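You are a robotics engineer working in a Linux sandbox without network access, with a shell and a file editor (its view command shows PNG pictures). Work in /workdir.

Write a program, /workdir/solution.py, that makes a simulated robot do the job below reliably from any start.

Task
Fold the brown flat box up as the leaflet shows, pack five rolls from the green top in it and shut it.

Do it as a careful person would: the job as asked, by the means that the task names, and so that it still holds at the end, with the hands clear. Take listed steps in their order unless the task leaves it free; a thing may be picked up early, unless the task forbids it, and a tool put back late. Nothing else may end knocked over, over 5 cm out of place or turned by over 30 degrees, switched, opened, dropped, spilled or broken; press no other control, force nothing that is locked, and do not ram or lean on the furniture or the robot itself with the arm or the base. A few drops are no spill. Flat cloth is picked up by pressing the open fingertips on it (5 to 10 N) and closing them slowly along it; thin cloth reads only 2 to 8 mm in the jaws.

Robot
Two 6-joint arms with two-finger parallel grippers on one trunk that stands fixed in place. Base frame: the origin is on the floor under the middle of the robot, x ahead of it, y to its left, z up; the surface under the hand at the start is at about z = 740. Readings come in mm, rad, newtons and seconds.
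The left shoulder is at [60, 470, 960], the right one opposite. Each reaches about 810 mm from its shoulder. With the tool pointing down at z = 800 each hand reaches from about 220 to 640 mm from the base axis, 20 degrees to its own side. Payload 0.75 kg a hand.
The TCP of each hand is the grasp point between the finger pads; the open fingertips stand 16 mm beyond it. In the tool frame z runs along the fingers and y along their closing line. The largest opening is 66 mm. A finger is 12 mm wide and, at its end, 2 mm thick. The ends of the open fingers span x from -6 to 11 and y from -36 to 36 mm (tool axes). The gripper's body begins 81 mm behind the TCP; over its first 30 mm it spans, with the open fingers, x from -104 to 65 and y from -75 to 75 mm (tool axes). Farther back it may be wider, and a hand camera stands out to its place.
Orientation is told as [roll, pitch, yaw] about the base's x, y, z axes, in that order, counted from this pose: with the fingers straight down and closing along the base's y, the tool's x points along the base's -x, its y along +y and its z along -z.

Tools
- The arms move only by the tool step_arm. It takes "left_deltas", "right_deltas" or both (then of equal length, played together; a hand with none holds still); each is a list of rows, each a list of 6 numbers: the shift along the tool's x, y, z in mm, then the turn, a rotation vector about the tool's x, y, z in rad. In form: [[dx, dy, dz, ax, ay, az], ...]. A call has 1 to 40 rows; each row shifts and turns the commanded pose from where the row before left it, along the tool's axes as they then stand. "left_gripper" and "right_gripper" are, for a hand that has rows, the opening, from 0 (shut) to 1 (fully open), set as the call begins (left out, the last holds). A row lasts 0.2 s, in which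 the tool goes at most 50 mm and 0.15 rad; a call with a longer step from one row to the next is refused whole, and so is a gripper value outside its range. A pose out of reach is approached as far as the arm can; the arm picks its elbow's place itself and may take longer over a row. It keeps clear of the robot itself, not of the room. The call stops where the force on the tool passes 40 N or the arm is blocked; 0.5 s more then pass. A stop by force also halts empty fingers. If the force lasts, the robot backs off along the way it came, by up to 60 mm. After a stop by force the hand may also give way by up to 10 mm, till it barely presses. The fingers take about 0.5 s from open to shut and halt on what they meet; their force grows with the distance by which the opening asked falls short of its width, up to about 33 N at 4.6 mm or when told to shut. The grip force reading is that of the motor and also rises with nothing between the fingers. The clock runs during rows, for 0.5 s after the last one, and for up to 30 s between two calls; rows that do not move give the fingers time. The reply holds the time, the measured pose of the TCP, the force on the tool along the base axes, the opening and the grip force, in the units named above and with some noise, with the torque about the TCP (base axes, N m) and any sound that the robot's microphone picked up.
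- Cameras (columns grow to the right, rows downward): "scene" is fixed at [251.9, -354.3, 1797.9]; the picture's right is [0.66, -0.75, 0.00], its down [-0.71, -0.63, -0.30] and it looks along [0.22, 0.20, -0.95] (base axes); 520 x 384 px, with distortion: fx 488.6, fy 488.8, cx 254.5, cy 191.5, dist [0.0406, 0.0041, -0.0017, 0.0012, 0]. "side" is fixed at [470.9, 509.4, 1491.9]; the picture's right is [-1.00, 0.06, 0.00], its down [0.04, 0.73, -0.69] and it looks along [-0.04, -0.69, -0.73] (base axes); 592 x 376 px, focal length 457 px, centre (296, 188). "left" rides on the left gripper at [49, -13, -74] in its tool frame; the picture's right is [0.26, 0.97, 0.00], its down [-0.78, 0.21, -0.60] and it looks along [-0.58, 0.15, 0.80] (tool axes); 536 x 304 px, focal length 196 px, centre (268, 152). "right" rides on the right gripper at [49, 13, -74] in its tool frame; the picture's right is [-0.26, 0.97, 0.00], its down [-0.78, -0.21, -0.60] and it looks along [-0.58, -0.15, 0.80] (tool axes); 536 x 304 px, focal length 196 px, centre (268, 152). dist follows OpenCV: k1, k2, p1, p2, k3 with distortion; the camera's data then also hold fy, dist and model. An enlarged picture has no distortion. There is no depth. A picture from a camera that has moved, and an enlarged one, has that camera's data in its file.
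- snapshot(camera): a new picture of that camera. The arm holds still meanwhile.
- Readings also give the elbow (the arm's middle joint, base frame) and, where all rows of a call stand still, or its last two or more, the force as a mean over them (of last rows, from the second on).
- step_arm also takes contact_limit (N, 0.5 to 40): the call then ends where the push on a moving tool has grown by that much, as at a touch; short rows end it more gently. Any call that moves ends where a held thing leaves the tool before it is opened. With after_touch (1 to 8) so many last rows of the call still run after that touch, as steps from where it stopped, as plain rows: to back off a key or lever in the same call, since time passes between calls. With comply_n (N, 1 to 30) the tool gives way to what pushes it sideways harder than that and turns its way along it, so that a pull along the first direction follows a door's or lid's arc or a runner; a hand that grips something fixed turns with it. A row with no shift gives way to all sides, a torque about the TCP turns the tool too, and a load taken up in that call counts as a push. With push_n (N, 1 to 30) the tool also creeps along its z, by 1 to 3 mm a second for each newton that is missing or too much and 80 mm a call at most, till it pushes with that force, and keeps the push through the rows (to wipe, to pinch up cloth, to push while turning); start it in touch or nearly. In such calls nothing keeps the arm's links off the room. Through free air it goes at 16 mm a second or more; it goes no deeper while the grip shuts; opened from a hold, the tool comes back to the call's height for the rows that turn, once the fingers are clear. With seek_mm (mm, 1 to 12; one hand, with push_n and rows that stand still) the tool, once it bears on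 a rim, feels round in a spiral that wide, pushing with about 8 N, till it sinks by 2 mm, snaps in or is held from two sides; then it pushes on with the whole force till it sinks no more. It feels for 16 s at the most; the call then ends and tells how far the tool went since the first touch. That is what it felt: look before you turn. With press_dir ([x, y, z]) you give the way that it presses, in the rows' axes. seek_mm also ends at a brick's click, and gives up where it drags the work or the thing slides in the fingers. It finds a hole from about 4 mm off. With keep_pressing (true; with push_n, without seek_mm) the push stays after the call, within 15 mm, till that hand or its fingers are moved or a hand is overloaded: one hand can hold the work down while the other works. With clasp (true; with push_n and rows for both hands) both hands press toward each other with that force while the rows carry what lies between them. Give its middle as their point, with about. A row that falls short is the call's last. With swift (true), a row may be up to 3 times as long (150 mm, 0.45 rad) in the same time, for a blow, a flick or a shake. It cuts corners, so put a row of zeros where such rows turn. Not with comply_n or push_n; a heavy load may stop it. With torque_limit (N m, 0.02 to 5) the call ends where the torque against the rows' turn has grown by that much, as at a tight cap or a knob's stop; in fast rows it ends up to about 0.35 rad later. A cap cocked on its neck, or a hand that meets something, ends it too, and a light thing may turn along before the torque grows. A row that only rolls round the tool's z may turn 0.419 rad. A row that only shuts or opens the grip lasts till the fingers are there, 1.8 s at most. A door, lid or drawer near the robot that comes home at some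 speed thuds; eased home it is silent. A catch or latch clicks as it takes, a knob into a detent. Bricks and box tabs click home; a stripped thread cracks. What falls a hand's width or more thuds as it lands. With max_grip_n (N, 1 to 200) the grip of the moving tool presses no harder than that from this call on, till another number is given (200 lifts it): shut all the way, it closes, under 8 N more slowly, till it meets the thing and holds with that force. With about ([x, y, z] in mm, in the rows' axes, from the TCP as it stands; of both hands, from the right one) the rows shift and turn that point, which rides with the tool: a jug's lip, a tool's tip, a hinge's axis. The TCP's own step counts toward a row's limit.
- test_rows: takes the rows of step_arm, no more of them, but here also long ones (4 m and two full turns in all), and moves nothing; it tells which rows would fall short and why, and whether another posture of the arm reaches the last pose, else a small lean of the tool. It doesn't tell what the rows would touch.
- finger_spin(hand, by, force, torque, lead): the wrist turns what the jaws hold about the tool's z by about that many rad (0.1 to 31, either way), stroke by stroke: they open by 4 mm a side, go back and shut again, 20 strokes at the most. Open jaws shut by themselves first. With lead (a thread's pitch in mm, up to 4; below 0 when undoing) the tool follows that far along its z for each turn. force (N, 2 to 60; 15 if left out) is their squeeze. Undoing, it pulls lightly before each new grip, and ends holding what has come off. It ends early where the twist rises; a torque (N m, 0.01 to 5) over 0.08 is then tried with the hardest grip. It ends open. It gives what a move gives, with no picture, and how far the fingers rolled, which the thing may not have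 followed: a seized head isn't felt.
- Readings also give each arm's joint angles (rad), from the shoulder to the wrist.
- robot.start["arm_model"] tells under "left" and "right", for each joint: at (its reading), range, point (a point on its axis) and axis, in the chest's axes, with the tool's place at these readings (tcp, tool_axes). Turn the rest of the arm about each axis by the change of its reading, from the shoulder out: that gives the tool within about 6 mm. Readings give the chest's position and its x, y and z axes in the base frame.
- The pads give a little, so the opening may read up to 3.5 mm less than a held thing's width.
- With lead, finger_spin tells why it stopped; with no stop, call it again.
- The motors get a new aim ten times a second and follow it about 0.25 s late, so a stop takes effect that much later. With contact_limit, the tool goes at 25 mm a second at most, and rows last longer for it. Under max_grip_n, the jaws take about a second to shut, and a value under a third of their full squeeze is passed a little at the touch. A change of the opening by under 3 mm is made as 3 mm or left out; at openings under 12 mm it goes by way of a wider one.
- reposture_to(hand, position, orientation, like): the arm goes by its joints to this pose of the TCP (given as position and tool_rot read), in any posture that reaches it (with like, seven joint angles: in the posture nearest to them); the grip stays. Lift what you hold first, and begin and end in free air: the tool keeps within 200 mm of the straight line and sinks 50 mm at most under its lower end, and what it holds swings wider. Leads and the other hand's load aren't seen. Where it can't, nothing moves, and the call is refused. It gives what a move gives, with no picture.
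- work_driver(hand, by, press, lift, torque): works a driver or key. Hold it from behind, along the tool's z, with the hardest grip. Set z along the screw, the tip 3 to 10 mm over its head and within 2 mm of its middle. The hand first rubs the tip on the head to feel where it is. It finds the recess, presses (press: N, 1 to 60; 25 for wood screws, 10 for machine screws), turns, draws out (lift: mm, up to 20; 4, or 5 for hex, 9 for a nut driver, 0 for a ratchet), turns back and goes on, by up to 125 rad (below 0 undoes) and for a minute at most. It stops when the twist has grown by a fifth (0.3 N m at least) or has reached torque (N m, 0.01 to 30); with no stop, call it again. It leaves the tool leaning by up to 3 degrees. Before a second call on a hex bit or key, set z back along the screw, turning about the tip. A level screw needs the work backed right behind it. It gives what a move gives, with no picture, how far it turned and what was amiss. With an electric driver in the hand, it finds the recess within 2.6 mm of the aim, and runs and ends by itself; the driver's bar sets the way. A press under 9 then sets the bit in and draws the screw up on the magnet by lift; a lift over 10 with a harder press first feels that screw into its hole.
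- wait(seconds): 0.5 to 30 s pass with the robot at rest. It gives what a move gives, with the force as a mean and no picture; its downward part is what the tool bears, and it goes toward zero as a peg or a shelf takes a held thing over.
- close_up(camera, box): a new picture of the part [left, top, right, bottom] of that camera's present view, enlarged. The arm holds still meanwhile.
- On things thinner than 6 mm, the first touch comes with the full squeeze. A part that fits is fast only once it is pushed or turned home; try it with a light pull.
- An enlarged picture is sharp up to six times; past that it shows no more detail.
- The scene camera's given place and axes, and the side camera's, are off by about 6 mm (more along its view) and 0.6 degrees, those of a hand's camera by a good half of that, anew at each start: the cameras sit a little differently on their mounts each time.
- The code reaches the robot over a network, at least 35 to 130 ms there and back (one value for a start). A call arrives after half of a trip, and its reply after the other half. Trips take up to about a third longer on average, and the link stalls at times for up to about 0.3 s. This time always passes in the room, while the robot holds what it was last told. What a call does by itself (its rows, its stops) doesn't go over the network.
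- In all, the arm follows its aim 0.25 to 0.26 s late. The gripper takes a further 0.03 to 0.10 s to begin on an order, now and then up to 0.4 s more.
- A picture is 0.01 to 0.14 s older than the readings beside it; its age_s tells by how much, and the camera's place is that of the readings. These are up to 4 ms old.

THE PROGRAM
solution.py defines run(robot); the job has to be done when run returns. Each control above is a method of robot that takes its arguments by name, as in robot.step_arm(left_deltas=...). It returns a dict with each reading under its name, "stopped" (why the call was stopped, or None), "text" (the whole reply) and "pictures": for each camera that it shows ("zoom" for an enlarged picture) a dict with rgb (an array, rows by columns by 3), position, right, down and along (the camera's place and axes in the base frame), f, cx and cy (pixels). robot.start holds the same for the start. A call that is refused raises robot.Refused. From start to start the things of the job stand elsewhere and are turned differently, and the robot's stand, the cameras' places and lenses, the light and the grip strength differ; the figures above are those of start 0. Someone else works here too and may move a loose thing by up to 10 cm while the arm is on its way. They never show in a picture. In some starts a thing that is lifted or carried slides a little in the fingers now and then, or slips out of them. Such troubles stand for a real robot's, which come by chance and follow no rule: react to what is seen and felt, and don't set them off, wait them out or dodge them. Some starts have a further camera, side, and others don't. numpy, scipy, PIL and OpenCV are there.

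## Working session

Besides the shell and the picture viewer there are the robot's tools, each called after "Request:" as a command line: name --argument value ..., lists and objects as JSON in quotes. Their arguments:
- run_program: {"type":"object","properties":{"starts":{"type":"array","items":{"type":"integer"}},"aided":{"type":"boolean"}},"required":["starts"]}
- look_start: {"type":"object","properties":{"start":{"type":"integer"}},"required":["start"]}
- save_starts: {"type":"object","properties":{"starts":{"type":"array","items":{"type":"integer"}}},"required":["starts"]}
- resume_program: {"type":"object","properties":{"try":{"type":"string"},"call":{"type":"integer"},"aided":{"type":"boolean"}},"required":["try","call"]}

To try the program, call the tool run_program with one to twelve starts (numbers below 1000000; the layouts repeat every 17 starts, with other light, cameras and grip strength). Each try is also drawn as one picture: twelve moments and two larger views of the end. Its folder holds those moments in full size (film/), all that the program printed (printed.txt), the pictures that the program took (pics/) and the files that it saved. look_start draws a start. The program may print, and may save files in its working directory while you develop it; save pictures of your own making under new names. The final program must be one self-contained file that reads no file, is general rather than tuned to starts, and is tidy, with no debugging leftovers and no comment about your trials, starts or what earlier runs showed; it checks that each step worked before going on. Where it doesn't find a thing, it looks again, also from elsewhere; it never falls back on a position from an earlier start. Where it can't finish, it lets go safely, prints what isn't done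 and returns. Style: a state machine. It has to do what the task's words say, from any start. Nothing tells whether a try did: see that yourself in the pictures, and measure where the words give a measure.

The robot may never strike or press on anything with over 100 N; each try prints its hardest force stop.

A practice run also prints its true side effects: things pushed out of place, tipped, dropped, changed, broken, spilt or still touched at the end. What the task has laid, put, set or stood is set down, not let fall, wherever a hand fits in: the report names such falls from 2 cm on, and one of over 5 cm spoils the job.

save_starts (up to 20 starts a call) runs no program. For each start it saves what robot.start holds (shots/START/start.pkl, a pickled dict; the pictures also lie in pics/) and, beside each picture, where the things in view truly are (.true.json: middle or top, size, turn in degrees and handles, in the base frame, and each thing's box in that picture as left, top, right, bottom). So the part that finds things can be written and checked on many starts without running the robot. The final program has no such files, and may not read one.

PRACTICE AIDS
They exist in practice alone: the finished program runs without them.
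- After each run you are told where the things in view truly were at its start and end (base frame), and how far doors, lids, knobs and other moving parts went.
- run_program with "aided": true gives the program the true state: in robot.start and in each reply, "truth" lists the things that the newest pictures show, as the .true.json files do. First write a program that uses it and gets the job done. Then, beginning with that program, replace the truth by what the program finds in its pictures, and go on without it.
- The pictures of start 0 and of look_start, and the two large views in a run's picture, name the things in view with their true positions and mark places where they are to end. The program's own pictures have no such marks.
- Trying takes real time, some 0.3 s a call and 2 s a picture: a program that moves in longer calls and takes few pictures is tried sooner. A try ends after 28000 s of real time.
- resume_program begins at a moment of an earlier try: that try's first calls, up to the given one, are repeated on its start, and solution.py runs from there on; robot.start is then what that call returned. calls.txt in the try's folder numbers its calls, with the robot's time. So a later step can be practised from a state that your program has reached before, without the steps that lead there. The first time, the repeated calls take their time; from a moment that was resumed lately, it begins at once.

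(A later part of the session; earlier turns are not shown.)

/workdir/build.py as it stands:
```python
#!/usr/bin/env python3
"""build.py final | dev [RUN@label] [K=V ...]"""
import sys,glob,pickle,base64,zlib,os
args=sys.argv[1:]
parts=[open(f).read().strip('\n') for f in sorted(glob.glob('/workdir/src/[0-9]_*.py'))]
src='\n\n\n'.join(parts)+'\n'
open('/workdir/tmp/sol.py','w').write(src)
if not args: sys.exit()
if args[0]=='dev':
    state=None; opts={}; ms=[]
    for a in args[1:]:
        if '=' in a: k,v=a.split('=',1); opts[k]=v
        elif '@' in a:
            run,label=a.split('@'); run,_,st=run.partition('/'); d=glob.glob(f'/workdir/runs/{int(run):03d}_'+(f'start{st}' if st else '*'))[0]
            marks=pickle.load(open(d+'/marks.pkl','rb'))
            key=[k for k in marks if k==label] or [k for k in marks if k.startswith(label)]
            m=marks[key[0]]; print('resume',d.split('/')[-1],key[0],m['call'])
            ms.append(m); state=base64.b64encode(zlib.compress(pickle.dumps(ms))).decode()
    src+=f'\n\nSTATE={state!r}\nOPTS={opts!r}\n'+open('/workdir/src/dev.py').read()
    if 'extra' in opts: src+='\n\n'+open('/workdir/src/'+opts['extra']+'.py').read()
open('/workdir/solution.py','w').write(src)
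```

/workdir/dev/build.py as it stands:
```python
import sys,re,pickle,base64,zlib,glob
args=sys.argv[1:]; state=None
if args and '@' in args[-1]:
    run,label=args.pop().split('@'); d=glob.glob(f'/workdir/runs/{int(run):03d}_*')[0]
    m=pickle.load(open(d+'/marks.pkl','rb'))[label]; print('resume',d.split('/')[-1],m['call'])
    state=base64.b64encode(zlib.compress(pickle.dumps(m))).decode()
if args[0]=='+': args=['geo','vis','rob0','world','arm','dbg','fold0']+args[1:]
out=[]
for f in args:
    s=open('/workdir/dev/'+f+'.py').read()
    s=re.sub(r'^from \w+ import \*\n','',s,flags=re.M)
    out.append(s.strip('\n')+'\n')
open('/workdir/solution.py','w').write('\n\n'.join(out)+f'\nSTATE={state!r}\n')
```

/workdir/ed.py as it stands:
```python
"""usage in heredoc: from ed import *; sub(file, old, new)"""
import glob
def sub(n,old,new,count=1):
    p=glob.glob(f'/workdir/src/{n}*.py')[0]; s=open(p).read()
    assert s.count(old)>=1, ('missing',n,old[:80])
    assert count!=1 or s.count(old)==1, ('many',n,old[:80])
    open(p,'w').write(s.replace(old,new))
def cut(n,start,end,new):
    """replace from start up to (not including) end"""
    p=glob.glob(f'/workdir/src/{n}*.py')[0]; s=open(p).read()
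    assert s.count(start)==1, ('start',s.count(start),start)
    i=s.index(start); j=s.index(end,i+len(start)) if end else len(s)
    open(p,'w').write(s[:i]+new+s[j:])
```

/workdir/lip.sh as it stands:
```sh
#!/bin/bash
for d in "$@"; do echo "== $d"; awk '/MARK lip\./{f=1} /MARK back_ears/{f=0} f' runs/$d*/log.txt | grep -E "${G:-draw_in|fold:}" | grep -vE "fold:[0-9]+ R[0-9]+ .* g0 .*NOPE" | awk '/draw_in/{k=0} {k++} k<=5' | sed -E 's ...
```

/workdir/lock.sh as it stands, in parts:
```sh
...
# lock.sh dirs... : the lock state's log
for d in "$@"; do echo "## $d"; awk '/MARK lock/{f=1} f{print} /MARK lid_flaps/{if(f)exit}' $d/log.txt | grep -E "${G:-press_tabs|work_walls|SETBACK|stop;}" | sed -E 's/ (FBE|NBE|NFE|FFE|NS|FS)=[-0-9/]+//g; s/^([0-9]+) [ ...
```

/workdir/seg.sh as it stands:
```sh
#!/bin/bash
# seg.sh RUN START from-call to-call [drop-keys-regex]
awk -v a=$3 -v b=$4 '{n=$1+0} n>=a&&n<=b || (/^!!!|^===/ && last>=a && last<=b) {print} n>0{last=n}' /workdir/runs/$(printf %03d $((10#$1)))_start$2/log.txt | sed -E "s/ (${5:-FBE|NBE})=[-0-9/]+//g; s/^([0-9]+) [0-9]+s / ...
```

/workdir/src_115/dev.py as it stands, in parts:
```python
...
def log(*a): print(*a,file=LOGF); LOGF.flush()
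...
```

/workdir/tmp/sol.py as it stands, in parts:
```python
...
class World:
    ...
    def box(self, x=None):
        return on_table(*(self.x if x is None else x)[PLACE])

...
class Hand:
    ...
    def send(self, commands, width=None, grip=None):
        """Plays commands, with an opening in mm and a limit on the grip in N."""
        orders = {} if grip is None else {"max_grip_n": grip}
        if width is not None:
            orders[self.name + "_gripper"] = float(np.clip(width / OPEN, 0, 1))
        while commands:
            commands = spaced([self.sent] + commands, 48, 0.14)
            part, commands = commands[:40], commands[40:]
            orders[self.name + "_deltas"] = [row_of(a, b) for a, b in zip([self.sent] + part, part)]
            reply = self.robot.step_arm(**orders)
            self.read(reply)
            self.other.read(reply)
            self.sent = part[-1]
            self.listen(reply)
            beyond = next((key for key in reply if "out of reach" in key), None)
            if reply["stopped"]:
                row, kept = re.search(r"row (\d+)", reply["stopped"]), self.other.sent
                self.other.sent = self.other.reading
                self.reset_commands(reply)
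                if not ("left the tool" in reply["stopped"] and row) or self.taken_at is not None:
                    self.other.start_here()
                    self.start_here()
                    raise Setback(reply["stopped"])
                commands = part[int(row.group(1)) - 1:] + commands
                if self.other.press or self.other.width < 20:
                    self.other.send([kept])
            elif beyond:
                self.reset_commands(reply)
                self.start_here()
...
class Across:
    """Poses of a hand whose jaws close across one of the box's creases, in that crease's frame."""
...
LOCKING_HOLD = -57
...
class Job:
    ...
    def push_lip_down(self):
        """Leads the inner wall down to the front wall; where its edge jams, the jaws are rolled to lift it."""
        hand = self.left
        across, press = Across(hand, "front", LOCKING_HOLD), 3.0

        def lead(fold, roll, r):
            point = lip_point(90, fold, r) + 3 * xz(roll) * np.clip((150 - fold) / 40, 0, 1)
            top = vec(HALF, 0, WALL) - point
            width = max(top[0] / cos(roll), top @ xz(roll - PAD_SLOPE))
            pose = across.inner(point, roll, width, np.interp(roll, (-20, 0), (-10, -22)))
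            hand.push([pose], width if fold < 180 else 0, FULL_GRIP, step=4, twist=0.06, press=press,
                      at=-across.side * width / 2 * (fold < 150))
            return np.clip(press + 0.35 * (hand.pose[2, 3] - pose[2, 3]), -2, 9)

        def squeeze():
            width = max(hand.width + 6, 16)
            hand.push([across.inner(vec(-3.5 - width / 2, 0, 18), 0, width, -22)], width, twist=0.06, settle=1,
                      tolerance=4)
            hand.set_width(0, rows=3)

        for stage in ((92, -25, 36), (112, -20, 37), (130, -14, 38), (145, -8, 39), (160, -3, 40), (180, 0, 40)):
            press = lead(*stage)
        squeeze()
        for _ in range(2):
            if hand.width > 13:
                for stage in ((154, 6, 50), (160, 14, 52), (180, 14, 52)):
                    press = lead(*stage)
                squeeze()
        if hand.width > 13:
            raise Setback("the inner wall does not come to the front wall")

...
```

```bash
cd /workdir && f(){ awk '/MARK front_wall/{f=1} /MARK lid_flaps/{f=0} f' runs/$1/log.txt | grep -vE "SEE|hold_side|let_side|stop;" | sed -E 's/ (FBE|NBE|NFE|FFE|FS|NS)=[-0-9/]+//g; s/^([0-9]+) [0-9]+s /\1 /; s/:[0-9]{4}//; s/ box.*//' | cut -c1-110; }; f 117_start182; echo; f 117_start183 | sed -n 8,45p
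```

```text
=== MARK front_wall.417 real 359
418 look_at_front L14 tip -45,126,122 miss 0,2,-2 w66 g0 F10,-14,-2 | inner=14 rim=11
420 lift_front L10 tip 4,187,52 miss 4,-2,5 w66 g0 F1,-1,4 | inner=14 rim=11
421 lift_front L6 tip 1,150,21 miss 1,1,-1 w66 g0 F-8,6,4 | inner=14 rim=11
422 lift_front L1 tip 1,148,22 miss 1,-0,0 w66 g0 F-8,7,4 | inner=14 rim=11
423 lift_front L33 tip 3,47,85 miss 3,4,-1 w66 g0 F-10,13,4 | front=91 inner=18 rim=17
424 lift_front L16 tip -1,161,103 miss -1,-1,-1 w66 g0 F9,-8,-6 | front=43 inner=16 rim=13
425 look_at_front L8 tip -46,125,123 miss -1,1,-1 w66 g0 F-8,13,-2 | front=43 inner=16 rim=13
=== MARK lip_over.426 real 372
427 roll_lip_over L15 tip -31,225,46 miss 4,0,3 w5 g0 F-2,1,4 | front=43 inner=16 rim=13
428 unpin R6 tip -0,-61,99 miss -0,2,0 w46 g0 F-1,-1,-7 | front=43 inner=16 rim=13
434 roll_lip_over L2 tip -32,207,20 miss 3,0,0 w5 g0 F-3,4,6 | front=42 inner=16 rim=13
435 roll_lip_over L1 tip -34,208,20 miss 1,0,-0 w5 g0 F3,-1,3 | front=42 inner=16 rim=13
436 roll_lip_over L13 tip -35,151,50 miss -0,2,-3 w5 g0 F-1,1,-7 | front=42 inner=16 rim=13
437 fold_to L22 tip -33,81,78 miss 2,4,-3 w4 g0 F-7,12,3 | front=84 inner=16 rim=15
438 fold_to L1 tip -34,79,79 miss 1,1,-3 w4 g0 F3,-1,-6 | front=86 inner=16 rim=15
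439 fold_to L8 tip -33,77,62 miss 2,-0,4 w50 g0 F-6,12,7 | front=90 inner=31 rim=28
440 fold_to L1 tip -33,76,62 miss 2,-0,3 w50 g2 F-5,9,8 | front=90 inner=32 rim=29
441 fold_to L3 tip -33,72,55 miss 2,-1,7 w49 g0 F-9,15,11 | front=91 inner=35 rim=40
442 fold_to L1 tip -33,72,54 miss 2,-1,6 w49 g0 F-10,17,15 | front=91 inner=36 rim=41
454 lead L6 tip -52,68,49 miss 5,2,1 w39 g1 F4,-1,-1 | front=91 inner=38 rim=55
455 lead L3 tip -52,67,44 miss 5,1,6 w36 g1 F-5,12,12 | front=91 inner=61 rim=48
456 lead L3 tip -53,69,37 miss 4,1,6 w33 g3 F-4,11,15 | front=91 inner=80 rim=46
457 lead L3 tip -56,72,24 miss 1,3,-3 w29 g3 F-1,0,0 | front=89 inner=100 rim=48
459 lead L1 tip -62,74,18 miss -5,4,-9 w29 g3 F3,-3,9 | front=89 inner=105 rim=48
460 lead L2 tip -65,77,13 miss -8,4,-10 w22 g2 F-0,-1,0 | front=89 inner=110 rim=53
462 lead L1 tip -65,77,13 miss -8,4,-11 w22 g2 F-4,14,6 | front=89 inner=111 rim=53
463 lead L2 tip -64,81,13 miss -7,3,-8 w8 g23 F-5,12,5 | front=90 inner=121 rim=58
464 squeeze L1 tip -61,79,13 miss -4,1,-6 w16 g3 F-1,5,6 | front=90 inner=119 rim=51
465 squeeze L1 tip -61,79,13 miss -4,1,-6 w16 g3 F3,-9,-7 | front=90 inner=119 rim=51
466 squeeze L3 tip -61,80,13 miss -4,2,-6 w8 g23 F6,-14,-0 | front=90 inner=121 rim=58
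=== MARK lock.466 real 405
467 press_tabs_home R8 tip 91,68,114 miss 3,1,14 w66 g0 F-16,-14,-1 | front=90 inner=121 rim=59
469 press_tabs_home R8 tip 92,82,75 miss 4,2,11 w0 g18 F5,2,4 | front=90 inner=121 rim=59
470 press_tabs_home R1 tip 88,79,65 miss 0,-1,1 w0 g18 F5,3,4 | front=90 inner=121 rim=59
471 press_tabs_home R1 tip 89,80,64 miss 1,1,1 w0 g18 F-15,-15,2 | front=90 inner=121 rim=59
472 press_tabs_home R1 tip 89,81,64 miss 1,1,1 w0 g18 F-3,-2,3 | front=90 inner=120 rim=59
473 press_tabs_home R8 tip 86,80,59 miss -2,1,2 w0 g18 F1,3,8 | front=90 inner=120 rim=59
474 press_tabs_home R7 tip 85,80,58 miss -3,0,3 w0 g18 F3,11,20 | front=90 inner=120 rim=59
475 work_walls L4 tip -45,77,12 miss -5,0,-7 w9 g23 F-3,11,6 | front=90 inner=119 rim=61
476 work_walls L4 tip -45,79,12 miss -5,0,-8 w12 g23 F-2,15,6 | front=90 inner=117 rim=63
477 work_walls L2 tip -49,80,8 miss -9,1,-11 w20 g1 F-3,8,1 | front=90 inner=115 rim=62
478 work_walls L3 tip -47,75,11 miss -7,-0,-8 w20 g0 F5,-16,-8 | front=90 inner=110 rim=60
479 work_walls L3 tip -47,75,11 miss -7,-0,-8 w9 g23 F6,-17,-2 | front=90 inner=113 rim=67
480 press_tabs_home R2 tip 85,77,55 miss -3,-2,0 w0 g18 F-7,2,20 | front=90 inner=113 rim=67
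481 work_walls L4 tip -47,76,11 miss -8,-1,-8 w9 g23 F-2,9,5 | front=90 inner=113 rim=67
482 work_walls L4 tip -48,77,11 miss -8,-2,-9 w12 g23 F-3,14,5 | front=90 inner=113 rim=67
483 work_walls L2 tip -48,80,8 miss -9,2,-12 w21 g1 F-6,13,2 | front=90 inner=116 rim=63
484 work_walls L3 tip -48,75,11 miss -8,-0,-8 w21 g1 F4,-17,-8 | front=90 inner=113 rim=59
485 work_walls L3 tip -48,76,11 miss -8,1,-8 w9 g23 F7,-16,-2 | front=90 inner=119 rim=61
486 press_tabs_home R2 tip 85,76,55 miss -3,-3,0 w0 g18 F9,17,28 | front=90 inner=119 rim=61
487 work_walls L4 tip -47,77,11 miss -8,-0,-9 w9 g23 F-1,9,5 | front=90 inner=118 rim=62
488 work_walls L4 tip -48,77,10 miss -8,-1,-9 w12 g23 F-3,12,4 | front=90 inner=117 rim=63
489 work_walls L2 tip -47,79,11 miss -8,0,-9 w21 g1 F-3,4,2 | front=90 inner=116 rim=62
490 work_walls L3 tip -47,74,12 miss -7,-1,-7 w21 g1 F5,-16,-7 | front=90 inner=113 rim=59
491 work_walls L3 tip -47,75,12 miss -7,-0,-7 w9 g23 F6,-17,-3 | front=90 inner=111 rim=69
492 press_tabs_home R7 tip 85,54,124 miss 2,2,14 w0 g18 F14,15,-3 | front=90 inner=112 rim=68
493 press_tabs_home R8 tip 90,68,107 miss 2,1,7 w66 g0 F-14,-12,-0 | front=90 inner=112 rim=68
495 press_tabs_home R7 tip 89,82,67 miss 1,-0,4 w0 g18 F-13,-13,2 | front=90 inner=112 rim=68
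496 press_tabs_home R1 tip 89,84,65 miss 1,1,1 w0 g18 F-14,-15,1 | front=90 inner=112 rim=68
497 press_tabs_home R1 tip 88,83,64 miss 0,0,0 w0 g18 F5,3,3 | front=90 inner=112 rim=68
498 press_tabs_home R8 tip 86,85,58 miss -2,2,2 w0 g18 F-0,4,11 | front=90 inner=113 rim=67
499 press_tabs_home R7 tip 85,85,58 miss -3,2,2 w0 g18 F9,19,21 | front=90 inner=114 rim=66
500 work_walls L4 tip -46,79,12 miss -6,1,-7 w9 g23 F-2,9,6 | front=90 inner=112 rim=68
501 work_walls L4 tip -46,80,12 miss -6,0,-8 w12 g23 F-3,14,8 | front=90 inner=111 rim=69
502 work_walls L2 tip -49,82,9 miss -9,2,-11 w20 g2 F-5,10,2 | front=90 inner=112 rim=62
503 work_walls L3 tip -48,76,12 miss -8,-0,-8 w20 g1 F5,-15,0 | front=90 inner=110 rim=57
504 work_walls L3 tip -48,77,12 miss -8,1,-7 w9 g22 F6,-16,-2 | front=90 inner=118 rim=61
505 press_tabs_home R2 tip 85,81,55 miss -3,-1,-0 w0 g18 F6,15,22 | front=90 inner=119 rim=61
506 work_walls L4 tip -48,78,12 miss -8,-0,-7 w9 g23 F-4,11,6 | front=90 inner=118 rim=62
507 work_walls L4 tip -48,79,11 miss -8,-1,-9 w12 g23 F-3,15,8 | front=90 inner=117 rim=63
508 work_walls L2 tip -48,81,10 miss -9,1,-10 w21 g1 F-7,14,3 | front=90 inner=116 rim=62
509 work_walls L3 tip -47,77,11 miss -7,0,-9 w21 g1 F5,-17,-8 | front=90 inner=114 rim=58
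510 work_walls L3 tip -47,77,11 miss -7,1,-9 w9 g23 F6,-18,-1 | front=90 inner=119 rim=61
511 press_tabs_home R2 tip 85,80,55 miss -3,-2,0 w0 g19 F4,14,26 | front=90 inner=119 rim=60
512 work_walls L4 tip -47,78,11 miss -7,-0,-9 w9 g23 F-1,9,4 | front=90 inner=118 rim=61
513 work_walls L4 tip -47,79,10 miss -8,-1,-10 w12 g23 F-3,13,6 | front=90 inner=117 rim=62
514 work_walls L2 tip -48,81,8 miss -8,2,-12 w20 g1 F-1,-3,1 | front=90 inner=118 rim=61
515 work_walls L3 tip -47,76,11 miss -7,-1,-8 w20 g1 F6,-18,-7 | front=90 inner=113 rim=58
516 work_walls L3 tip -47,76,12 miss -7,-0,-8 w9 g23 F4,-12,-2 | front=90 inner=119 rim=61
517 press_tabs_home R7 tip 85,57,120 miss 3,-0,10 w0 g18 F14,15,-2 | front=90 inner=119 rim=61
518 press_tabs_home R8 tip 89,67,104 miss 1,0,3 w66 g0 F-10,-9,2 | front=90 inner=119 rim=61
520 press_tabs_home R7 tip 89,77,64 miss 1,1,0 w0 g18 F-13,-14,3 | front=90 inner=119 rim=61
521 press_tabs_home R8 tip 88,77,58 miss 0,1,1 w0 g18 F8,9,13 | front=90 inner=118 rim=61
522 press_tabs_home R7 tip 89,75,57 miss 1,-2,2 w0 g18 F13,17,21 | front=90 inner=118 rim=61
523 work_walls L4 tip -47,80,11 miss -5,2,-8 w9 g23 F-2,9,7 | front=90 inner=111 rim=69
524 work_walls L4 tip -48,80,11 miss -5,1,-9 w12 g22 F-3,14,6 | front=90 inner=105 rim=75
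525 work_walls L2 tip -49,82,8 miss -7,3,-12 w20 g0 F-6,14,2 | front=90 inner=101 rim=78
526 work_walls L3 tip -47,77,12 miss -5,1,-8 w20 g0 F7,-15,-6 | front=90 inner=100 rim=79
527 work_walls L3 tip -48,77,11 miss -5,1,-8 w8 g23 F5,-13,-2 | front=90 inner=100 rim=80
528 press_tabs_home R7 tip 87,49,117 miss 1,-0,7 w0 g18 F13,14,-3 | front=90 inner=100 rim=80
529 press_tabs_home R1 tip 89,23,120 miss 1,2,4 w0 g18 F14,12,-2 | front=90 inner=100 rim=80
530 let_front_go L2 tip -47,77,12 miss -5,1,-7 w34 g0 F6,-15,-6 | front=90 inner=100 rim=78
531 let_front_go L3 tip -46,79,75 miss -4,3,-10 w34 g0 F-1,-0,-6 | front=90 inner=100 rim=78
532 look_at_front L8 tip -48,125,120 miss -3,1,-5 w66 g0 F9,-13,-4 | front=90 inner=100 rim=78

405 look_at_front L8 tip -46,123,123 miss -1,-0,-1 w66 g0 F-10,13,-1 | front=42 inner=1 rim=23
=== MARK lip_over.406 real 355
407 roll_lip_over L15 tip -30,224,45 miss 5,-1,2 w5 g0 F-3,1,5 | front=42 inner=1 rim=23
408 unpin R6 tip 1,-67,99 miss -0,-2,1 w46 g0 F-0,-0,-8 | front=42 inner=1 rim=23
413 roll_lip_over L2 tip -31,209,20 miss 4,2,0 w5 g0 F-6,5,6 | front=42 inner=1 rim=23
414 roll_lip_over L1 tip -33,207,20 miss 2,-1,-0 w5 g0 F-0,1,2 | front=42 inner=1 rim=23
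415 roll_lip_over L12 tip -35,155,47 miss 0,3,-3 w5 g0 F1,0,-7 | front=42 inner=1 rim=23
416 fold_to L23 tip -34,81,80 miss 1,3,-2 w5 g0 F-7,11,3 | front=84 inner=2 rim=26
417 fold_to L1 tip -35,79,82 miss 0,1,-0 w5 g0 F-7,10,4 | front=85 inner=2 rim=26
418 fold_to L8 tip -34,77,62 miss 1,0,4 w50 g0 F-7,11,6 | front=90 inner=9 rim=46
419 fold_to L1 tip -34,76,60 miss 1,-1,2 w50 g1 F-7,10,8 | front=90 inner=10 rim=49
420 fold_to L3 tip -33,72,54 miss 2,-0,5 w50 g0 F-9,13,8 | front=91 inner=11 rim=62
421 fold_to L1 tip -34,72,52 miss 1,-1,4 w51 g2 F-7,9,9 | front=90 inner=11 rim=64
433 lead L6 tip -54,70,46 miss 3,4,-2 w38 g1 F-4,11,6 | front=90 inner=8 rim=85
434 lead L3 tip -54,68,40 miss 3,2,2 w35 g1 F-6,13,9 | front=90 inner=12 rim=95
435 lead L3 tip -54,68,36 miss 3,1,4 w33 g2 F-6,12,12 | front=90 inner=23 rim=98
436 lead L3 tip -58,73,24 miss -1,4,-3 w26 g2 F-4,9,8 | front=89 inner=53 rim=97
437 lead L2 tip -58,73,22 miss -1,1,-1 w21 g5 F-5,11,10 | front=89 inner=62 rim=97
438 lead L2 tip -59,74,22 miss -2,-4,1 w20 g33 F-3,9,7 | front=89 inner=65 rim=96
439 squeeze L1 tip -57,77,18 miss -0,-1,-1 w26 g3 F-1,1,5 | front=89 inner=60 rim=95
440 squeeze L3 tip -57,76,19 miss -0,-2,-1 w19 g30 F-0,3,4 | front=89 inner=77 rim=87
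441 lead L3 tip -60,73,12 miss -3,4,-6 w30 g2 F-5,15,6 | front=89 inner=67 rim=91
442 lead L3 tip -59,72,14 miss -2,-1,-2 w32 g1 F2,-4,4 | front=89 inner=76 rim=86
443 lead L3 tip -58,71,22 miss -1,-10,10 w10 g32 F6,-18,1 | front=90 inner=110 rim=70
444 squeeze L5 tip -59,78,16 miss -2,-0,-3 w16 g0 F7,-15,-7 | front=90 inner=109 rim=70
445 squeeze L3 tip -59,78,16 miss -2,0,-4 w8 g33 F6,-15,-1 | front=90 inner=110 rim=70
=== MARK lock.445 real 388
446 press_tabs_home R8 tip 87,68,99 miss -1,1,-2 w66 g0 F-16,-14,-1 | front=90 inner=110 rim=70
448 press_tabs_home R7 tip 87,79,63 miss -1,-0,-1 w0 g26 F2,1,4 | front=90 inner=110 rim=70
449 press_tabs_home R8 tip 87,81,59 miss -1,1,3 w0 g26 F3,2,15 | front=90 inner=109 rim=71
450 press_tabs_home R7 tip 87,79,59 miss -1,-0,3 w0 g26 F13,19,25 | front=90 inner=109 rim=71
451 work_walls L4 tip -44,82,15 miss -2,0,-5 w9 g34 F-3,11,5 | front=90 inner=100 rim=80
452 press_tabs_home R7 tip 84,54,116 miss -1,-0,3 w0 g26 F14,13,-3 | front=90 inner=100 rim=81
453 press_tabs_home R2 tip 88,21,117 miss -0,1,1 w0 g26 F15,12,-3 | front=90 inner=100 rim=81
454 let_front_go L2 tip -44,85,13 miss -1,3,-6 w34 g0 F-5,13,2 | front=90 inner=99 rim=80
455 let_front_go L3 tip -45,83,79 miss -2,1,-5 w34 g0 F0,0,-6 | front=90 inner=99 rim=80
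456 look_at_front L8 tip -46,121,125 miss -1,-3,0 w66 g0 F11,-15,-1 | front=90 inner=99 rim=80
```

```bash
cd /workdir && ./seg.sh 117 205 463 600 "FBE|NBE|NFE|FFE|FS|NS|front|inner|rim" 150 | grep -v SEE | tail -32; grep -c "left the tool" runs/117_start205/log.txt; ./seg.sh 117 205 6225 6235 "FBE|NBE|NFE|FFE|FS|NS|front|inner|rim" 150
```

```text
538 fold R1 tip -79,-226,6 miss -1,1,2 w8 g3 F-2,-1,4 | NW=151 box 430 -100 2 [held thing]
540 fold R1 tip -79,-226,6 miss -1,1,2 w8 g2 F-3,-1,4 | NW=151 box 430 -100 2 [held thing]
542 fold R1 tip -79,-226,6 miss -1,1,2 w8 g2 F-2,-1,4 | NW=152 box 430 -100 2 [held thing]
544 fold R1 tip -79,-226,6 miss -1,1,2 w8 g3 F-3,-1,4 | NW=151 box 430 -100 2 [held thing]
546 fold R1 tip -79,-226,6 miss -1,1,2 w8 g3 F-2,-0,3 | NW=151 box 430 -100 2 [held thing]
548 fold R1 tip -79,-226,6 miss -1,1,2 w8 g3 F-3,-0,4 | NW=151 box 430 -100 2 [held thing]
550 fold R1 tip -79,-226,6 miss -1,1,2 w8 g3 F-4,-1,4 | NW=151 box 430 -100 2 [held thing]
552 fold R1 tip -79,-226,6 miss -1,1,2 w8 g3 F-2,-0,3 | NW=151 box 430 -100 2 [held thing]
554 fold R1 tip -79,-226,6 miss -1,1,2 w8 g2 F-3,-0,4 | NW=151 box 430 -100 2 [held thing]
556 fold R1 tip -79,-226,6 miss -1,1,2 w8 g3 F-4,-2,5 | NW=152 box 430 -100 2 [held thing]
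558 fold R1 tip -79,-226,6 miss -1,1,2 w8 g3 F-3,1,4 | NW=152 box 430 -100 2 [held thing]
560 fold R1 tip -79,-226,6 miss -1,1,2 w8 g2 F-2,-1,4 | NW=152 box 430 -100 2 [held thing]
562 fold R1 tip -79,-226,6 miss -1,1,2 w8 g2 F-3,-0,4 | NW=151 box 430 -100 2 [held thing]
564 fold R1 tip -79,-226,6 miss -1,1,2 w8 g3 F-4,-0,4 | NW=151 box 430 -100 2 [held thing]
566 fold R1 tip -79,-226,6 miss -1,1,2 w8 g3 F-4,-1,4 | NW=151 box 430 -101 2 [held thing]
568 fold R1 tip -79,-226,6 miss -1,1,2 w8 g3 F-3,-1,4 | NW=152 box 430 -101 2 [held thing]
570 fold R1 tip -80,-226,6 miss -1,1,2 w8 g2 F-3,0,4 | NW=151 box 430 -101 2 [held thing]
572 fold R1 tip -80,-226,6 miss -1,1,2 w8 g2 F-3,-1,4 | NW=151 box 430 -101 2 [held thing]
574 fold R1 tip -80,-226,6 miss -1,1,2 w8 g3 F-3,-1,4 | NW=151 box 430 -101 2 [held thing]
576 fold R1 tip -80,-226,6 miss -1,1,2 w8 g3 F-4,-1,4 | NW=151 box 430 -101 2 [held thing]
578 fold R1 tip -80,-226,6 miss -1,1,2 w8 g3 F-3,-1,4 | NW=151 box 430 -101 2 [held thing]
580 fold R1 tip -80,-226,6 miss -1,1,2 w8 g2 F-4,-1,4 | NW=151 box 430 -101 2 [held thing]
582 fold R1 tip -80,-226,6 miss -1,1,2 w8 g2 F-3,-1,4 | NW=151 box 430 -101 2 [held thing]
584 fold R1 tip -80,-226,6 miss -1,1,2 w8 g2 F-2,-2,3 | NW=151 box 430 -101 2 [held thing]
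586 fold R1 tip -80,-226,6 miss -1,1,2 w8 g2 F-3,-1,4 | NW=151 box 430 -101 2 [held thing]
588 fold R1 tip -80,-226,6 miss -1,1,2 w8 g3 F-3,-0,3 | NW=151 box 430 -101 2 [held thing]
590 fold R1 tip -80,-226,6 miss -1,1,2 w8 g3 F-4,-2,4 | NW=151 box 430 -101 2 [held thing]
592 fold R1 tip -80,-226,6 miss -1,1,2 w8 g2 F-3,-0,4 | NW=151 box 430 -101 2 [held thing]
594 fold R1 tip -80,-226,6 miss -1,1,2 w8 g2 F-3,-1,3 | NW=151 box 430 -101 2 [held thing]
596 fold R1 tip -80,-226,6 miss -1,1,2 w8 g3 F-3,-1,4 | NW=151 box 430 -101 2 [held thing]
598 fold R1 tip -80,-226,6 miss -1,1,2 w8 g3 F-3,-2,3 | NW=151 box 431 -101 2 [held thing]
600 fold R1 tip -80,-226,6 miss -1,1,2 w8 g3 F-3,-1,4 | NW=151 box 431 -101 2 [held thing]
5616
6225 fold R10 tip 81,-247,11 miss -3,-2,1 w37 g0 F10,2,12 | FW=109 NW=95 box 436 -110 -5 
6226 fold R7 tip 73,-246,12 miss -4,-1,0 w29 g0 F-0,-2,28 | FW=131 NW=95 box 436 -110 -5 
6227 fold R3 tip 70,-246,9 miss -3,-1,0 w18 g0 F5,1,22 | FW=150 NW=95 box 436 -110 -5 
6228 fold R3 tip 67,-246,5 miss -3,-1,0 w8 g30 F2,0,23 | FW=167 NW=95 box 436 -110 -5 
6229 fold R1 tip 66,-246,6 miss -2,-1,2 w8 g29 F3,2,3 | FW=167 NW=95 box 433 -111 -4 UP 743 1 
6230 fold R1 tip 73,-244,11 miss 2,1,3 w23 g2 F-3,-0,4 | FW=140 NW=95 box 433 -110 -4 
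6231 fold R1 tip 78,-244,15 miss 2,1,3 w34 g0 F-4,-1,0 | FW=123 NW=95 box 432 -110 -3 
6232 fold R4 tip 83,-245,11 miss 2,-0,3 w40 g0 F-9,-4,8 | FW=103 NW=95 box 432 -111 -4 
6233 fold R4 tip 86,-245,3 miss 2,-0,2 w42 g0 F-8,-3,6 | FW=93 NW=95 box 431 -111 -4 
6234 fold R5 tip 86,-246,62 miss 2,-1,1 w42 g0 F-1,-0,-6 | FW=93 NW=95 box 431 -111 -4 
6235 measure_flap R8 tip 152,-298,191 miss 0,-3,-0 w66 g0 F-17,-2,-3 | FW=93 NW=95 box 431 -111 -4 
```

```bash
cd /workdir && ./seg.sh 117 205 500 524 "FBE|NBE|NFE|FFE|FS|NS|front|inner|rim" 150 | grep -v SEE; awk '$1+0>6080 && $1+0<6175' runs/117_start205/log.txt | sed -E 's/ (FBE|NBE|NFE|FFE|FS|NS|front|inner|rim)=[-0-9/]+//g' | cut -c1-130 | grep -v "held" | head -8; grep -n -m1 -A3 "^53[0-9] " runs/117_start205/log.txt | cut -c1-330; sed -n 520,526p runs/117_start205/calls.txt | cut -c1-400
```

```text
500 land R1 tip -112,-224,38 miss 0,3,0 w66 g0 F-2,-0,-9 | NW=29 box 426 -104 1 
501 land R1 tip -112,-228,37 miss 0,-1,-0 w66 g0 F6,2,-7 | NW=29 box 426 -104 1 
502 land R3 tip -111,-227,6 miss 1,-0,-1 w66 g0 F0,-0,5 | NW=29 box 426 -104 1 
503 land R1 tip -112,-227,6 miss 0,-0,-1 w66 g0 F2,0,-4 | NW=29 box 426 -104 1 
504 land R1 tip -112,-228,6 miss -0,-1,-1 w66 g0 F4,1,-6 | NW=29 box 426 -104 1 
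505 land R4 tip -113,-227,3 miss -1,-0,1 w66 g0 F2,-3,26 | NW=29 box 426 -104 1 
506 fold R1 tip -111,-227,2 miss 1,0,1 w60 g9 F0,-4,24 | NW=30 box 425 -103 1 
507 fold R8 tip -107,-227,9 miss -3,0,2 w55 g9 F-16,-6,27 | NW=50 box 425 -103 1 
508 fold R6 tip -100,-226,14 miss -3,1,2 w48 g10 F-17,-4,26 | NW=71 box 426 -101 2 
509 fold R6 tip -89,-226,13 miss 3,1,-1 w27 g2 F-8,-1,6 | NW=107 box 428 -100 2 
510 fold R4 tip -86,-226,13 miss -0,1,1 w27 g0 F-18,-2,19 | NW=113 box 429 -100 2 
511 fold R3 tip -81,-226,8 miss -0,1,1 w14 g0 F-17,-4,21 | NW=131 box 429 -100 2 
512 fold R3 tip -79,-226,6 miss -1,1,2 w8 g4 F-2,-1,3 | NW=150 box 429 -100 2 [held thing]
514 fold R1 tip -79,-226,6 miss -1,1,2 w8 g3 F-2,-1,3 | NW=151 box 429 -100 2 [held thing]
516 fold R1 tip -79,-226,6 miss -1,1,2 w8 g3 F-3,-0,4 | NW=151 box 429 -100 2 [held thing]
518 fold R1 tip -79,-226,6 miss -1,1,2 w8 g3 F-3,-1,3 | NW=151 box 429 -100 2 [held thing]
520 fold R1 tip -79,-226,6 miss -1,1,2 w8 g3 F-2,-1,3 | NW=151 box 429 -100 2 [held thing]
522 fold R1 tip -79,-226,6 miss -1,1,2 w8 g3 F-2,-1,4 | NW=151 box 429 -100 2 [held thing]
524 fold R1 tip -79,-226,6 miss -1,1,2 w8 g3 F-3,-1,3 | NW=151 box 430 -100 2 [held thing]
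6082 6863s fold:1118 R1 tip -75,-229,6 miss 3,-2,2 w8 g2 F-3,-0,2 | NW=139 box 457 -110 -3 [stopped: stopped in row 1 (right hand)
6084 6865s fold:1118 R1 tip -75,-229,6 miss 3,-2,2 w8 g2 F-4,-1,4 | NW=139 box 457 -110 -3 [stopped: stopped in row 1 (right hand)
6086 6867s fold:1118 R1 tip -75,-229,6 miss 3,-2,2 w8 g3 F-3,0,4 | NW=139 box 457 -110 -3 [stopped: stopped in row 1 (right hand):
6088 6869s fold:1118 R1 tip -75,-229,6 miss 3,-2,2 w8 g3 F-3,-1,3 | NW=139 box 457 -110 -3 [stopped: stopped in row 1 (right hand)
6090 6872s fold:1118 R1 tip -75,-229,6 miss 3,-2,2 w8 g3 F-3,-0,2 | NW=139 box 457 -110 -3 [stopped: stopped in row 1 (right hand)
6092 6874s fold:1118 R1 tip -75,-229,6 miss 3,-2,2 w8 g2 F-3,-1,2 | NW=139 box 457 -110 -3 [stopped: stopped in row 1 (right hand)
6094 6876s fold:1118 R1 tip -75,-229,6 miss 3,-2,2 w8 g3 F-2,-1,2 | NW=139 box 457 -110 -3 [stopped: stopped in row 1 (right hand)
6096 6878s fold:1118 R1 tip -75,-229,6 miss 3,-2,2 w8 g3 F-2,-0,3 | NW=139 box 457 -110 -3 [stopped: stopped in row 1 (right hand)
533:530 826s fold:1118 R1 tip -79,-226,6 miss -1,1,2 w8 g3 F-2,-1,3 | FBE=89 FS=89 NBE=86 NS=89 NW=151 box 430 -100 2 [stopped: stopped in row 1 (right hand): the held thing left the tool; the commanded ]
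534-   stop; stopped in row 1 (right hand): the held thing left the tool; the commanded pose is now the measured one forces before ([0.0, -0.1, 0.1], [-0.5, -0.3, 8.3]) after [1.2, 0.3, 0.3] [-3.1, -0.9, 3.0]
535-532 828s fold:1118 R1 tip -79,-226,6 miss -1,1,2 w8 g3 F-3,-1,3 | FBE=89 FS=89 NBE=86 NS=89 NW=151 box 430 -100 2 [stopped: stopped in row 1 (right hand): the held thing left the tool; the commanded ]
536-   stop; stopped in row 1 (right hand): the held thing left the tool; the commanded pose is now the measured one forces before ([0.0, 0.4, -0.4], [0.6, 0.3, 7.9]) after [0.6, -0.4, -0.5] [-2.9, -0.9, 3.3]
520 814.8 s step_arm
521 815.5 s reposture_to
522 817.0 s step_arm
523 817.7 s reposture_to
524 819.2 s step_arm
525 819.9 s reposture_to
526 821.4 s step_arm
```

```bash
cd /workdir && python3 - <<'E'
from ed import *
sub(4,'''        orders = {} if grip is None else {"max_grip_n": grip}
''','''        orders, stops = {} if grip is None else {"max_grip_n": grip}, 0
''')
sub(4,'''                if not ("left the tool" in reply["stopped"] and row) or self.taken_at is not None:
''','''                stops += 1
                if not ("left the tool" in reply["stopped"] and row) or self.taken_at is not None or stops > 4:
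''')
sub(6,'''        """Leads the inner wall down to the front wall; where its edge jams, the jaws are rolled to lift it."""
''','''        """Presses the rim flat, close to its crease, and leads the inner wall down to the front wall. Where the
        wall's edge jams, the jaws are rolled to lift it."""
''')
sub(6,'''        for stage in ((92, -25, 36), (112, -20, 37), (130, -14, 38), (145, -8, 39), (160, -3, 40), (180, 0, 40)):
            press = lead(*stage)
''','''        for press, *stage in ((3, 92, -25, 28), (6, 105, -22, 16), (12, 125, -18, 15), (6, 120, -16, 26)):
            lead(*stage)
        for stage in ((130, -14, 38), (145, -8, 39), (160, -3, 40), (180, 0, 40)):
            press = lead(*stage)
''')
sub(6,'''        across, press = Across(hand, "front", LOCKING_HOLD), 3.0
''','''        across = Across(hand, "front", LOCKING_HOLD)
''')
E
cat > lo.sh <<'E'
#!/bin/bash
# lo.sh [dir]: lead/squeeze/lock lines
for d in "${@:-$(ls runs | tail -1)}"; do echo "## $d"; awk '/MARK lip_over/{f=1} /MARK lid_flaps/{f=0} f' runs/$d/log.txt | grep -E "${G:-lead|squeeze|press_tabs|SETBACK|look_at_front L}" | grep -vE "SEE|stop;" | sed -E 's/ (FBE|NBE|NFE|FFE|FS|NS)=[-0-9/]+//g; s/^([0-9]+) [0-9]+s /\1 /; s/:[0-9]{4}//; s/ box.*//; s/press_tabs_home/P/' | cut -c1-110 | head -${N:-30}; done
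E
chmod +x lo.sh; ./build.py dev 117/182@lip_over 115/183@lip_over 117/183@lip_over 115/208@lip_over truth=0 setbacks=0 stop=lid_flaps
```

```text
resume 117_start182 lip_over.426 426
resume 115_start183 lip_over.421 421
resume 117_start183 lip_over.406 406
resume 115_start208 lip_over.394 394
```

Request:
resume_program --try "117_start182" --call 426 --aided true

```text
start 182: the program ran to its end; ended at 793 s after 59 calls; force stops 0; side effects: none; picture: runs/118_start182/film.png
truly, at the start (base frame, mm): brown flat box middle [404.0, -219.0, 741.0], turned 168.0 degrees; roll middle [339.0, 84.0, 750.0], turned -14.0 degrees; brown flat box inside top [404.0, -221.0, 743.0], turned 168.0 degrees; roll middle [298.0, -11.0, 750.0], turned -103.0 degrees; roll middle [433.0, 36.0, 750.0], turned 9.0 degrees; roll middle [454.0, 170.0, 750.0], turned 45.0 degrees; roll middle [556.0, 2.0, 750.0], turned 101.0 degrees; brown flat box inner wall middle [438.0, -55.0, 741.0], turned to -0.0 degrees (shut 90.0, open 0.0); brown flat box wall top middle [432.0, -84.0, 741.0], turned to -0.0 degrees (shut 90.0, open 0.0); brown flat box right side middle [274.0, -193.0, 741.0], turned to 0.0 degrees (shut 90.0, open 0.0); brown flat box front wall middle [426.0, -113.0, 741.0], turned to -0.0 degrees (shut 90.0, open 0.0); brown flat box right front ear middle [296.0, -87.0, 741.0], turned to -0.0 degrees (shut 90.0, open 0.0); brown flat box back wall middle [383.0, -325.0, 741.0], turned to -0.0 degrees (shut 90.0, open 0.0); brown flat box right back ear middle [253.0, -298.0, 741.0], turned to 0.0 degrees (shut 90.0, open 0.0); brown flat box left side middle [535.0, -246.0, 741.0], turned to 0.0 degrees (shut 90.0, open 0.0); brown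 flat box left front ear middle [556.0, -141.0, 741.0], turned to -0.0 degrees (shut 90.0, open 0.0)
truly, at the end (base frame, mm): brown flat box middle [369.0, -81.0, 741.0], turned 177.0 degrees; roll middle [285.0, 210.0, 750.0], turned -9.0 degrees; brown flat box inside top [369.0, -83.0, 743.0], turned 177.0 degrees; roll middle [351.0, 211.0, 750.0], turned 15.0 degrees; roll middle [412.0, 221.0, 750.0], turned 124.0 degrees; roll middle [505.0, 212.0, 750.0], turned -50.0 degrees; roll middle [454.0, 170.0, 750.0], turned 45.0 degrees; brown flat box wall top middle [373.0, -3.0, 795.0], turned to 78.4 degrees (shut 90.0, open 0.0); brown flat box left side middle [476.0, -87.0, 768.0], turned to 88.8 degrees (shut 90.0, open 0.0); brown flat box right front ear middle [295.0, 1.0, 769.0], turned to 89.6 degrees (shut 90.0, open 0.0); brown flat box front wall middle [373.0, 0.0, 768.0], turned to 89.6 degrees (shut 90.0, open 0.0); brown flat box inner wall middle [373.0, -7.0, 770.0], turned to 100.7 degrees (shut 90.0, open 0.0); brown flat box left front ear middle [450.0, -7.0, 769.0], turned to 89.6 degrees (shut 90.0, open 0.0); brown flat box left back ear middle [442.0, -164.0, 769.0], turned to 89.4 degrees (shut 90.0, open 0.0); brown flat box right side middle [262.0, -76.0, 768.0], turned to 88.8 degrees (shut 90.0, open 0.0); brown flat box back wall middle [363.0, -189.0, 742.0], turned to 0.0 degrees (shut 90.0, open 0.0)
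truly, parts that move: brown flat box inner wall turns from 90 (shut) to 0 (open) degrees: -0 at the start, -0.5 to 121.1 on the way, 100.7 at the end; brown flat box wall top turns from 90 (shut) to 0 (open) degrees: -0 at the start, -0 to 79.8 on the way, 78.4 at the end; brown flat box right side turns from 90 (shut) to 0 (open) degrees: 0 at the start, 0 to 139.9 on the way, 88.8 at the end; brown flat box front wall turns from 90 (shut) to 0 (open) degrees: -0 at the start, -0.2 to 91.3 on the way, 89.6 at the end; brown flat box right front ear turns from 90 (shut) to 0 (open) degrees: -0 at the start, -11.6 to 165.6 on the way, 89.6 at the end; brown flat box back wall turns from 90 (shut) to 0 (open) degrees: -0 at the start, -0.3 to 0.4 on the way, 0 at the end; brown flat box right back ear turns from 90 (shut) to 0 (open) degrees: 0 at the start, -11.6 to 168.8 on the way, 88.3 at the end; brown flat box left side turns from 90 (shut) to 0 (open) degrees: 0 at the start, 0 to 140.2 on the way, 88.8 at the end
```

Request:
resume_program --try "115_start183" --call 421 --aided true

```text
start 183: the program ran to its end; ended at 738 s after 37 calls; force stops 1, the hardest at 40 N; side effects: band box inner is still touched; picture: runs/119_start183/film.png
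truly, at the start (base frame, mm): brown flat box middle [479.0, -197.0, 741.0], turned 167.0 degrees; roll middle [503.0, 82.0, 750.0], turned 87.0 degrees; brown flat box inside top [478.0, -199.0, 743.0], turned 167.0 degrees; roll middle [321.0, 63.0, 750.0], turned -100.0 degrees; roll middle [521.0, 210.0, 750.0], turned 50.0 degrees; roll middle [374.0, 165.0, 750.0], turned -63.0 degrees; roll middle [406.0, 54.0, 750.0], turned 21.0 degrees; brown flat box right front ear middle [372.0, -63.0, 741.0], turned to -0.0 degrees (shut 90.0, open 0.0); brown flat box right side middle [349.0, -168.0, 741.0], turned to 0.0 degrees (shut 90.0, open 0.0); brown flat box inner wall middle [515.0, -34.0, 741.0], turned to -0.0 degrees (shut 90.0, open 0.0); brown flat box wall top middle [509.0, -62.0, 741.0], turned to -0.0 degrees (shut 90.0, open 0.0); brown flat box right back ear middle [325.0, -273.0, 741.0], turned to 0.0 degrees (shut 90.0, open 0.0); brown flat box front wall middle [502.0, -92.0, 741.0], turned to -0.0 degrees (shut 90.0, open 0.0); brown flat box back wall middle [455.0, -303.0, 741.0], turned to -0.0 degrees (shut 90.0, open 0.0); brown flat box right lid wing middle [312.0, -380.0, 741.0], turned to 0.0 degrees (shut 90.0, open 0.0)
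truly, at the end (base frame, mm): brown flat box middle [397.0, -94.0, 741.0], turned -179.0 degrees; roll middle [291.0, 208.0, 750.0], turned -67.0 degrees; brown flat box inside top [397.0, -96.0, 743.0], turned -179.0 degrees; roll middle [354.0, 209.0, 750.0], turned 86.0 degrees; roll middle [421.0, 209.0, 750.0], turned -79.0 degrees; roll middle [586.0, 209.0, 750.0], turned 46.0 degrees; roll middle [521.0, 210.0, 750.0], turned 50.0 degrees; brown flat box wall top middle [396.0, -16.0, 798.0], turned to 12.3 degrees (shut 90.0, open 0.0); brown flat box inner wall middle [397.0, -42.0, 806.0], turned to 63.6 degrees (shut 90.0, open 0.0); brown flat box right front ear middle [312.0, -23.0, 774.0], turned to 101.8 degrees (shut 90.0, open 0.0); brown flat box front wall middle [396.0, -14.0, 768.0], turned to 92.7 degrees (shut 90.0, open 0.0); brown flat box left side middle [510.0, -93.0, 768.0], turned to 77.4 degrees (shut 90.0, open 0.0); brown flat box left back ear middle [482.0, -172.0, 774.0], turned to 89.3 degrees (shut 90.0, open 0.0); brown flat box right side middle [285.0, -95.0, 768.0], turned to 77.3 degrees (shut 90.0, open 0.0); brown flat box left front ear middle [481.0, -21.0, 774.0], turned to 101.9 degrees (shut 90.0, open 0.0); brown flat box right back ear middle [314.0, -174.0, 774.0], turned to 88.9 degrees (shut 90.0, open 0.0)
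truly, parts that move: brown flat box right front ear turns from 90 (shut) to 0 (open) degrees: -0 at the start, -8.7 to 168.3 on the way, 101.8 at the end; brown flat box right side turns from 90 (shut) to 0 (open) degrees: 0 at the start, 0 to 138.9 on the way, 77.3 at the end; brown flat box inner wall turns from 90 (shut) to 0 (open) degrees: -0 at the start, -0 to 82.4 on the way, 63.6 at the end; brown flat box wall top turns from 90 (shut) to 0 (open) degrees: -0 at the start, -0.5 to 17.7 on the way, 12.3 at the end; brown flat box right back ear turns from 90 (shut) to 0 (open) degrees: 0 at the start, -8.6 to 170.5 on the way, 88.9 at the end; brown flat box front wall turns from 90 (shut) to 0 (open) degrees: -0 at the start, -0.2 to 92.9 on the way, 92.7 at the end; brown flat box back wall turns from 90 (shut) to 0 (open) degrees: -0 at the start, -0.6 to 2.4 on the way, -0.2 at the end; brown flat box right lid wing turns from 90 (shut) to 0 (open) degrees: 0 at the start, 0 to 0.2 on the way, 0.2 at the end
```

```bash
cd /workdir && ./lo.sh $(ls runs | tail -2)
```

```text
## 118_start182
454 lead L6 tip -53,73,50 miss 4,3,0 w29 g4 F1,-1,0 | front=86 inner=46 rim=55
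456 lead L1 tip -55,73,51 miss 2,3,1 w29 g4 F6,-6,2 | front=86 inner=45 rim=55
457 lead L2 tip -59,78,51 miss -2,2,0 w19 g18 F1,1,2 | front=87 inner=70 rim=47
458 lead L2 tip -59,78,51 miss -2,2,3 w18 g11 F-5,10,21 | front=88 inner=76 rim=46
459 lead L2 tip -60,73,40 miss -3,2,-2 w25 g4 F-5,9,13 | front=90 inner=85 rim=48
460 lead L3 tip -63,71,23 miss -6,4,-8 w33 g2 F-3,9,8 | front=88 inner=95 rim=50
461 lead L3 tip -63,72,20 miss -6,3,-7 w29 g3 F-6,13,8 | front=89 inner=100 rim=51
462 lead L2 tip -63,73,19 miss -6,1,-4 w22 g4 F-5,12,6 | front=89 inner=107 rim=54
463 lead L2 tip -61,78,19 miss -4,-0,-3 w8 g22 F-3,9,5 | front=90 inner=120 rim=59
464 squeeze L1 tip -60,78,17 miss -3,-0,-2 w16 g3 F-6,15,8 | front=90 inner=117 rim=53
465 squeeze L3 tip -60,78,16 miss -3,-0,-3 w8 g18 F-4,8,5 | front=90 inner=121 rim=58
466 P R9 tip 93,67,114 miss 5,0,14 w66 g0 F-17,-14,-1 | front=90 inner=120 rim=59
468 P R8 tip 92,83,75 miss 4,3,12 w0 g18 F4,3,5 | front=90 inner=120 rim=59
469 P R1 tip 88,81,66 miss 0,1,3 w0 g18 F4,3,3 | front=90 inner=120 rim=59
470 P R1 tip 89,81,64 miss 1,1,1 w0 g18 F-16,-14,2 | front=90 inner=120 rim=59
471 P R1 tip 92,82,74 miss 4,2,11 w0 g18 F6,6,-5 | front=90 inner=120 rim=59
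472 P R8 tip 91,79,60 miss 3,-0,3 w0 g18 F13,13,12 | front=90 inner=120 rim=60
473 P R7 tip 90,78,59 miss 2,-2,4 w0 g18 F9,13,20 | front=90 inner=119 rim=60
479 P R7 tip 93,54,126 miss 4,2,14 w0 g18 F15,15,-3 | front=90 inner=101 rim=80
480 P R2 tip 90,23,124 miss 2,2,9 w0 g18 F15,12,-2 | front=90 inner=101 rim=80
## 119_start183
449 lead L6 tip -53,70,56 miss 4,0,6 w29 g2 F7,-7,-1 | front=87 inner=82 rim=12
450 lead L2 tip -54,76,59 miss 3,0,9 w17 g5 F1,2,4 | front=81 inner=82 rim=12
451 lead L2 tip -54,78,60 miss 3,2,12 w16 g3 F-4,11,22 | front=80 inner=82 rim=13
452 lead L2 tip -54,69,57 miss 3,-3,15 w25 g3 F-4,8,17 | front=93 inner=81 rim=13
453 lead L3 tip -52,64,56 miss 5,-3,25 w32 g0 F-9,19,27 | front=93 inner=77 rim=17
454 lead L3 tip -52,62,57 miss 5,-7,31 w28 g0 F-9,17,32 | front=93 inner=77 rim=18
455 lead L2 tip -52,60,59 miss 5,-13,36 w21 g1 F-5,13,32 | front=93 inner=80 rim=16
456 lead L2 tip -53,61,64 miss 4,-17,43 w3 g0 F-2,3,4 | front=93 inner=65 rim=13
!!! SETBACK lip_over stopped in row 2 (left hand): the force on the tool passed its limit at 40 N (the reading
```

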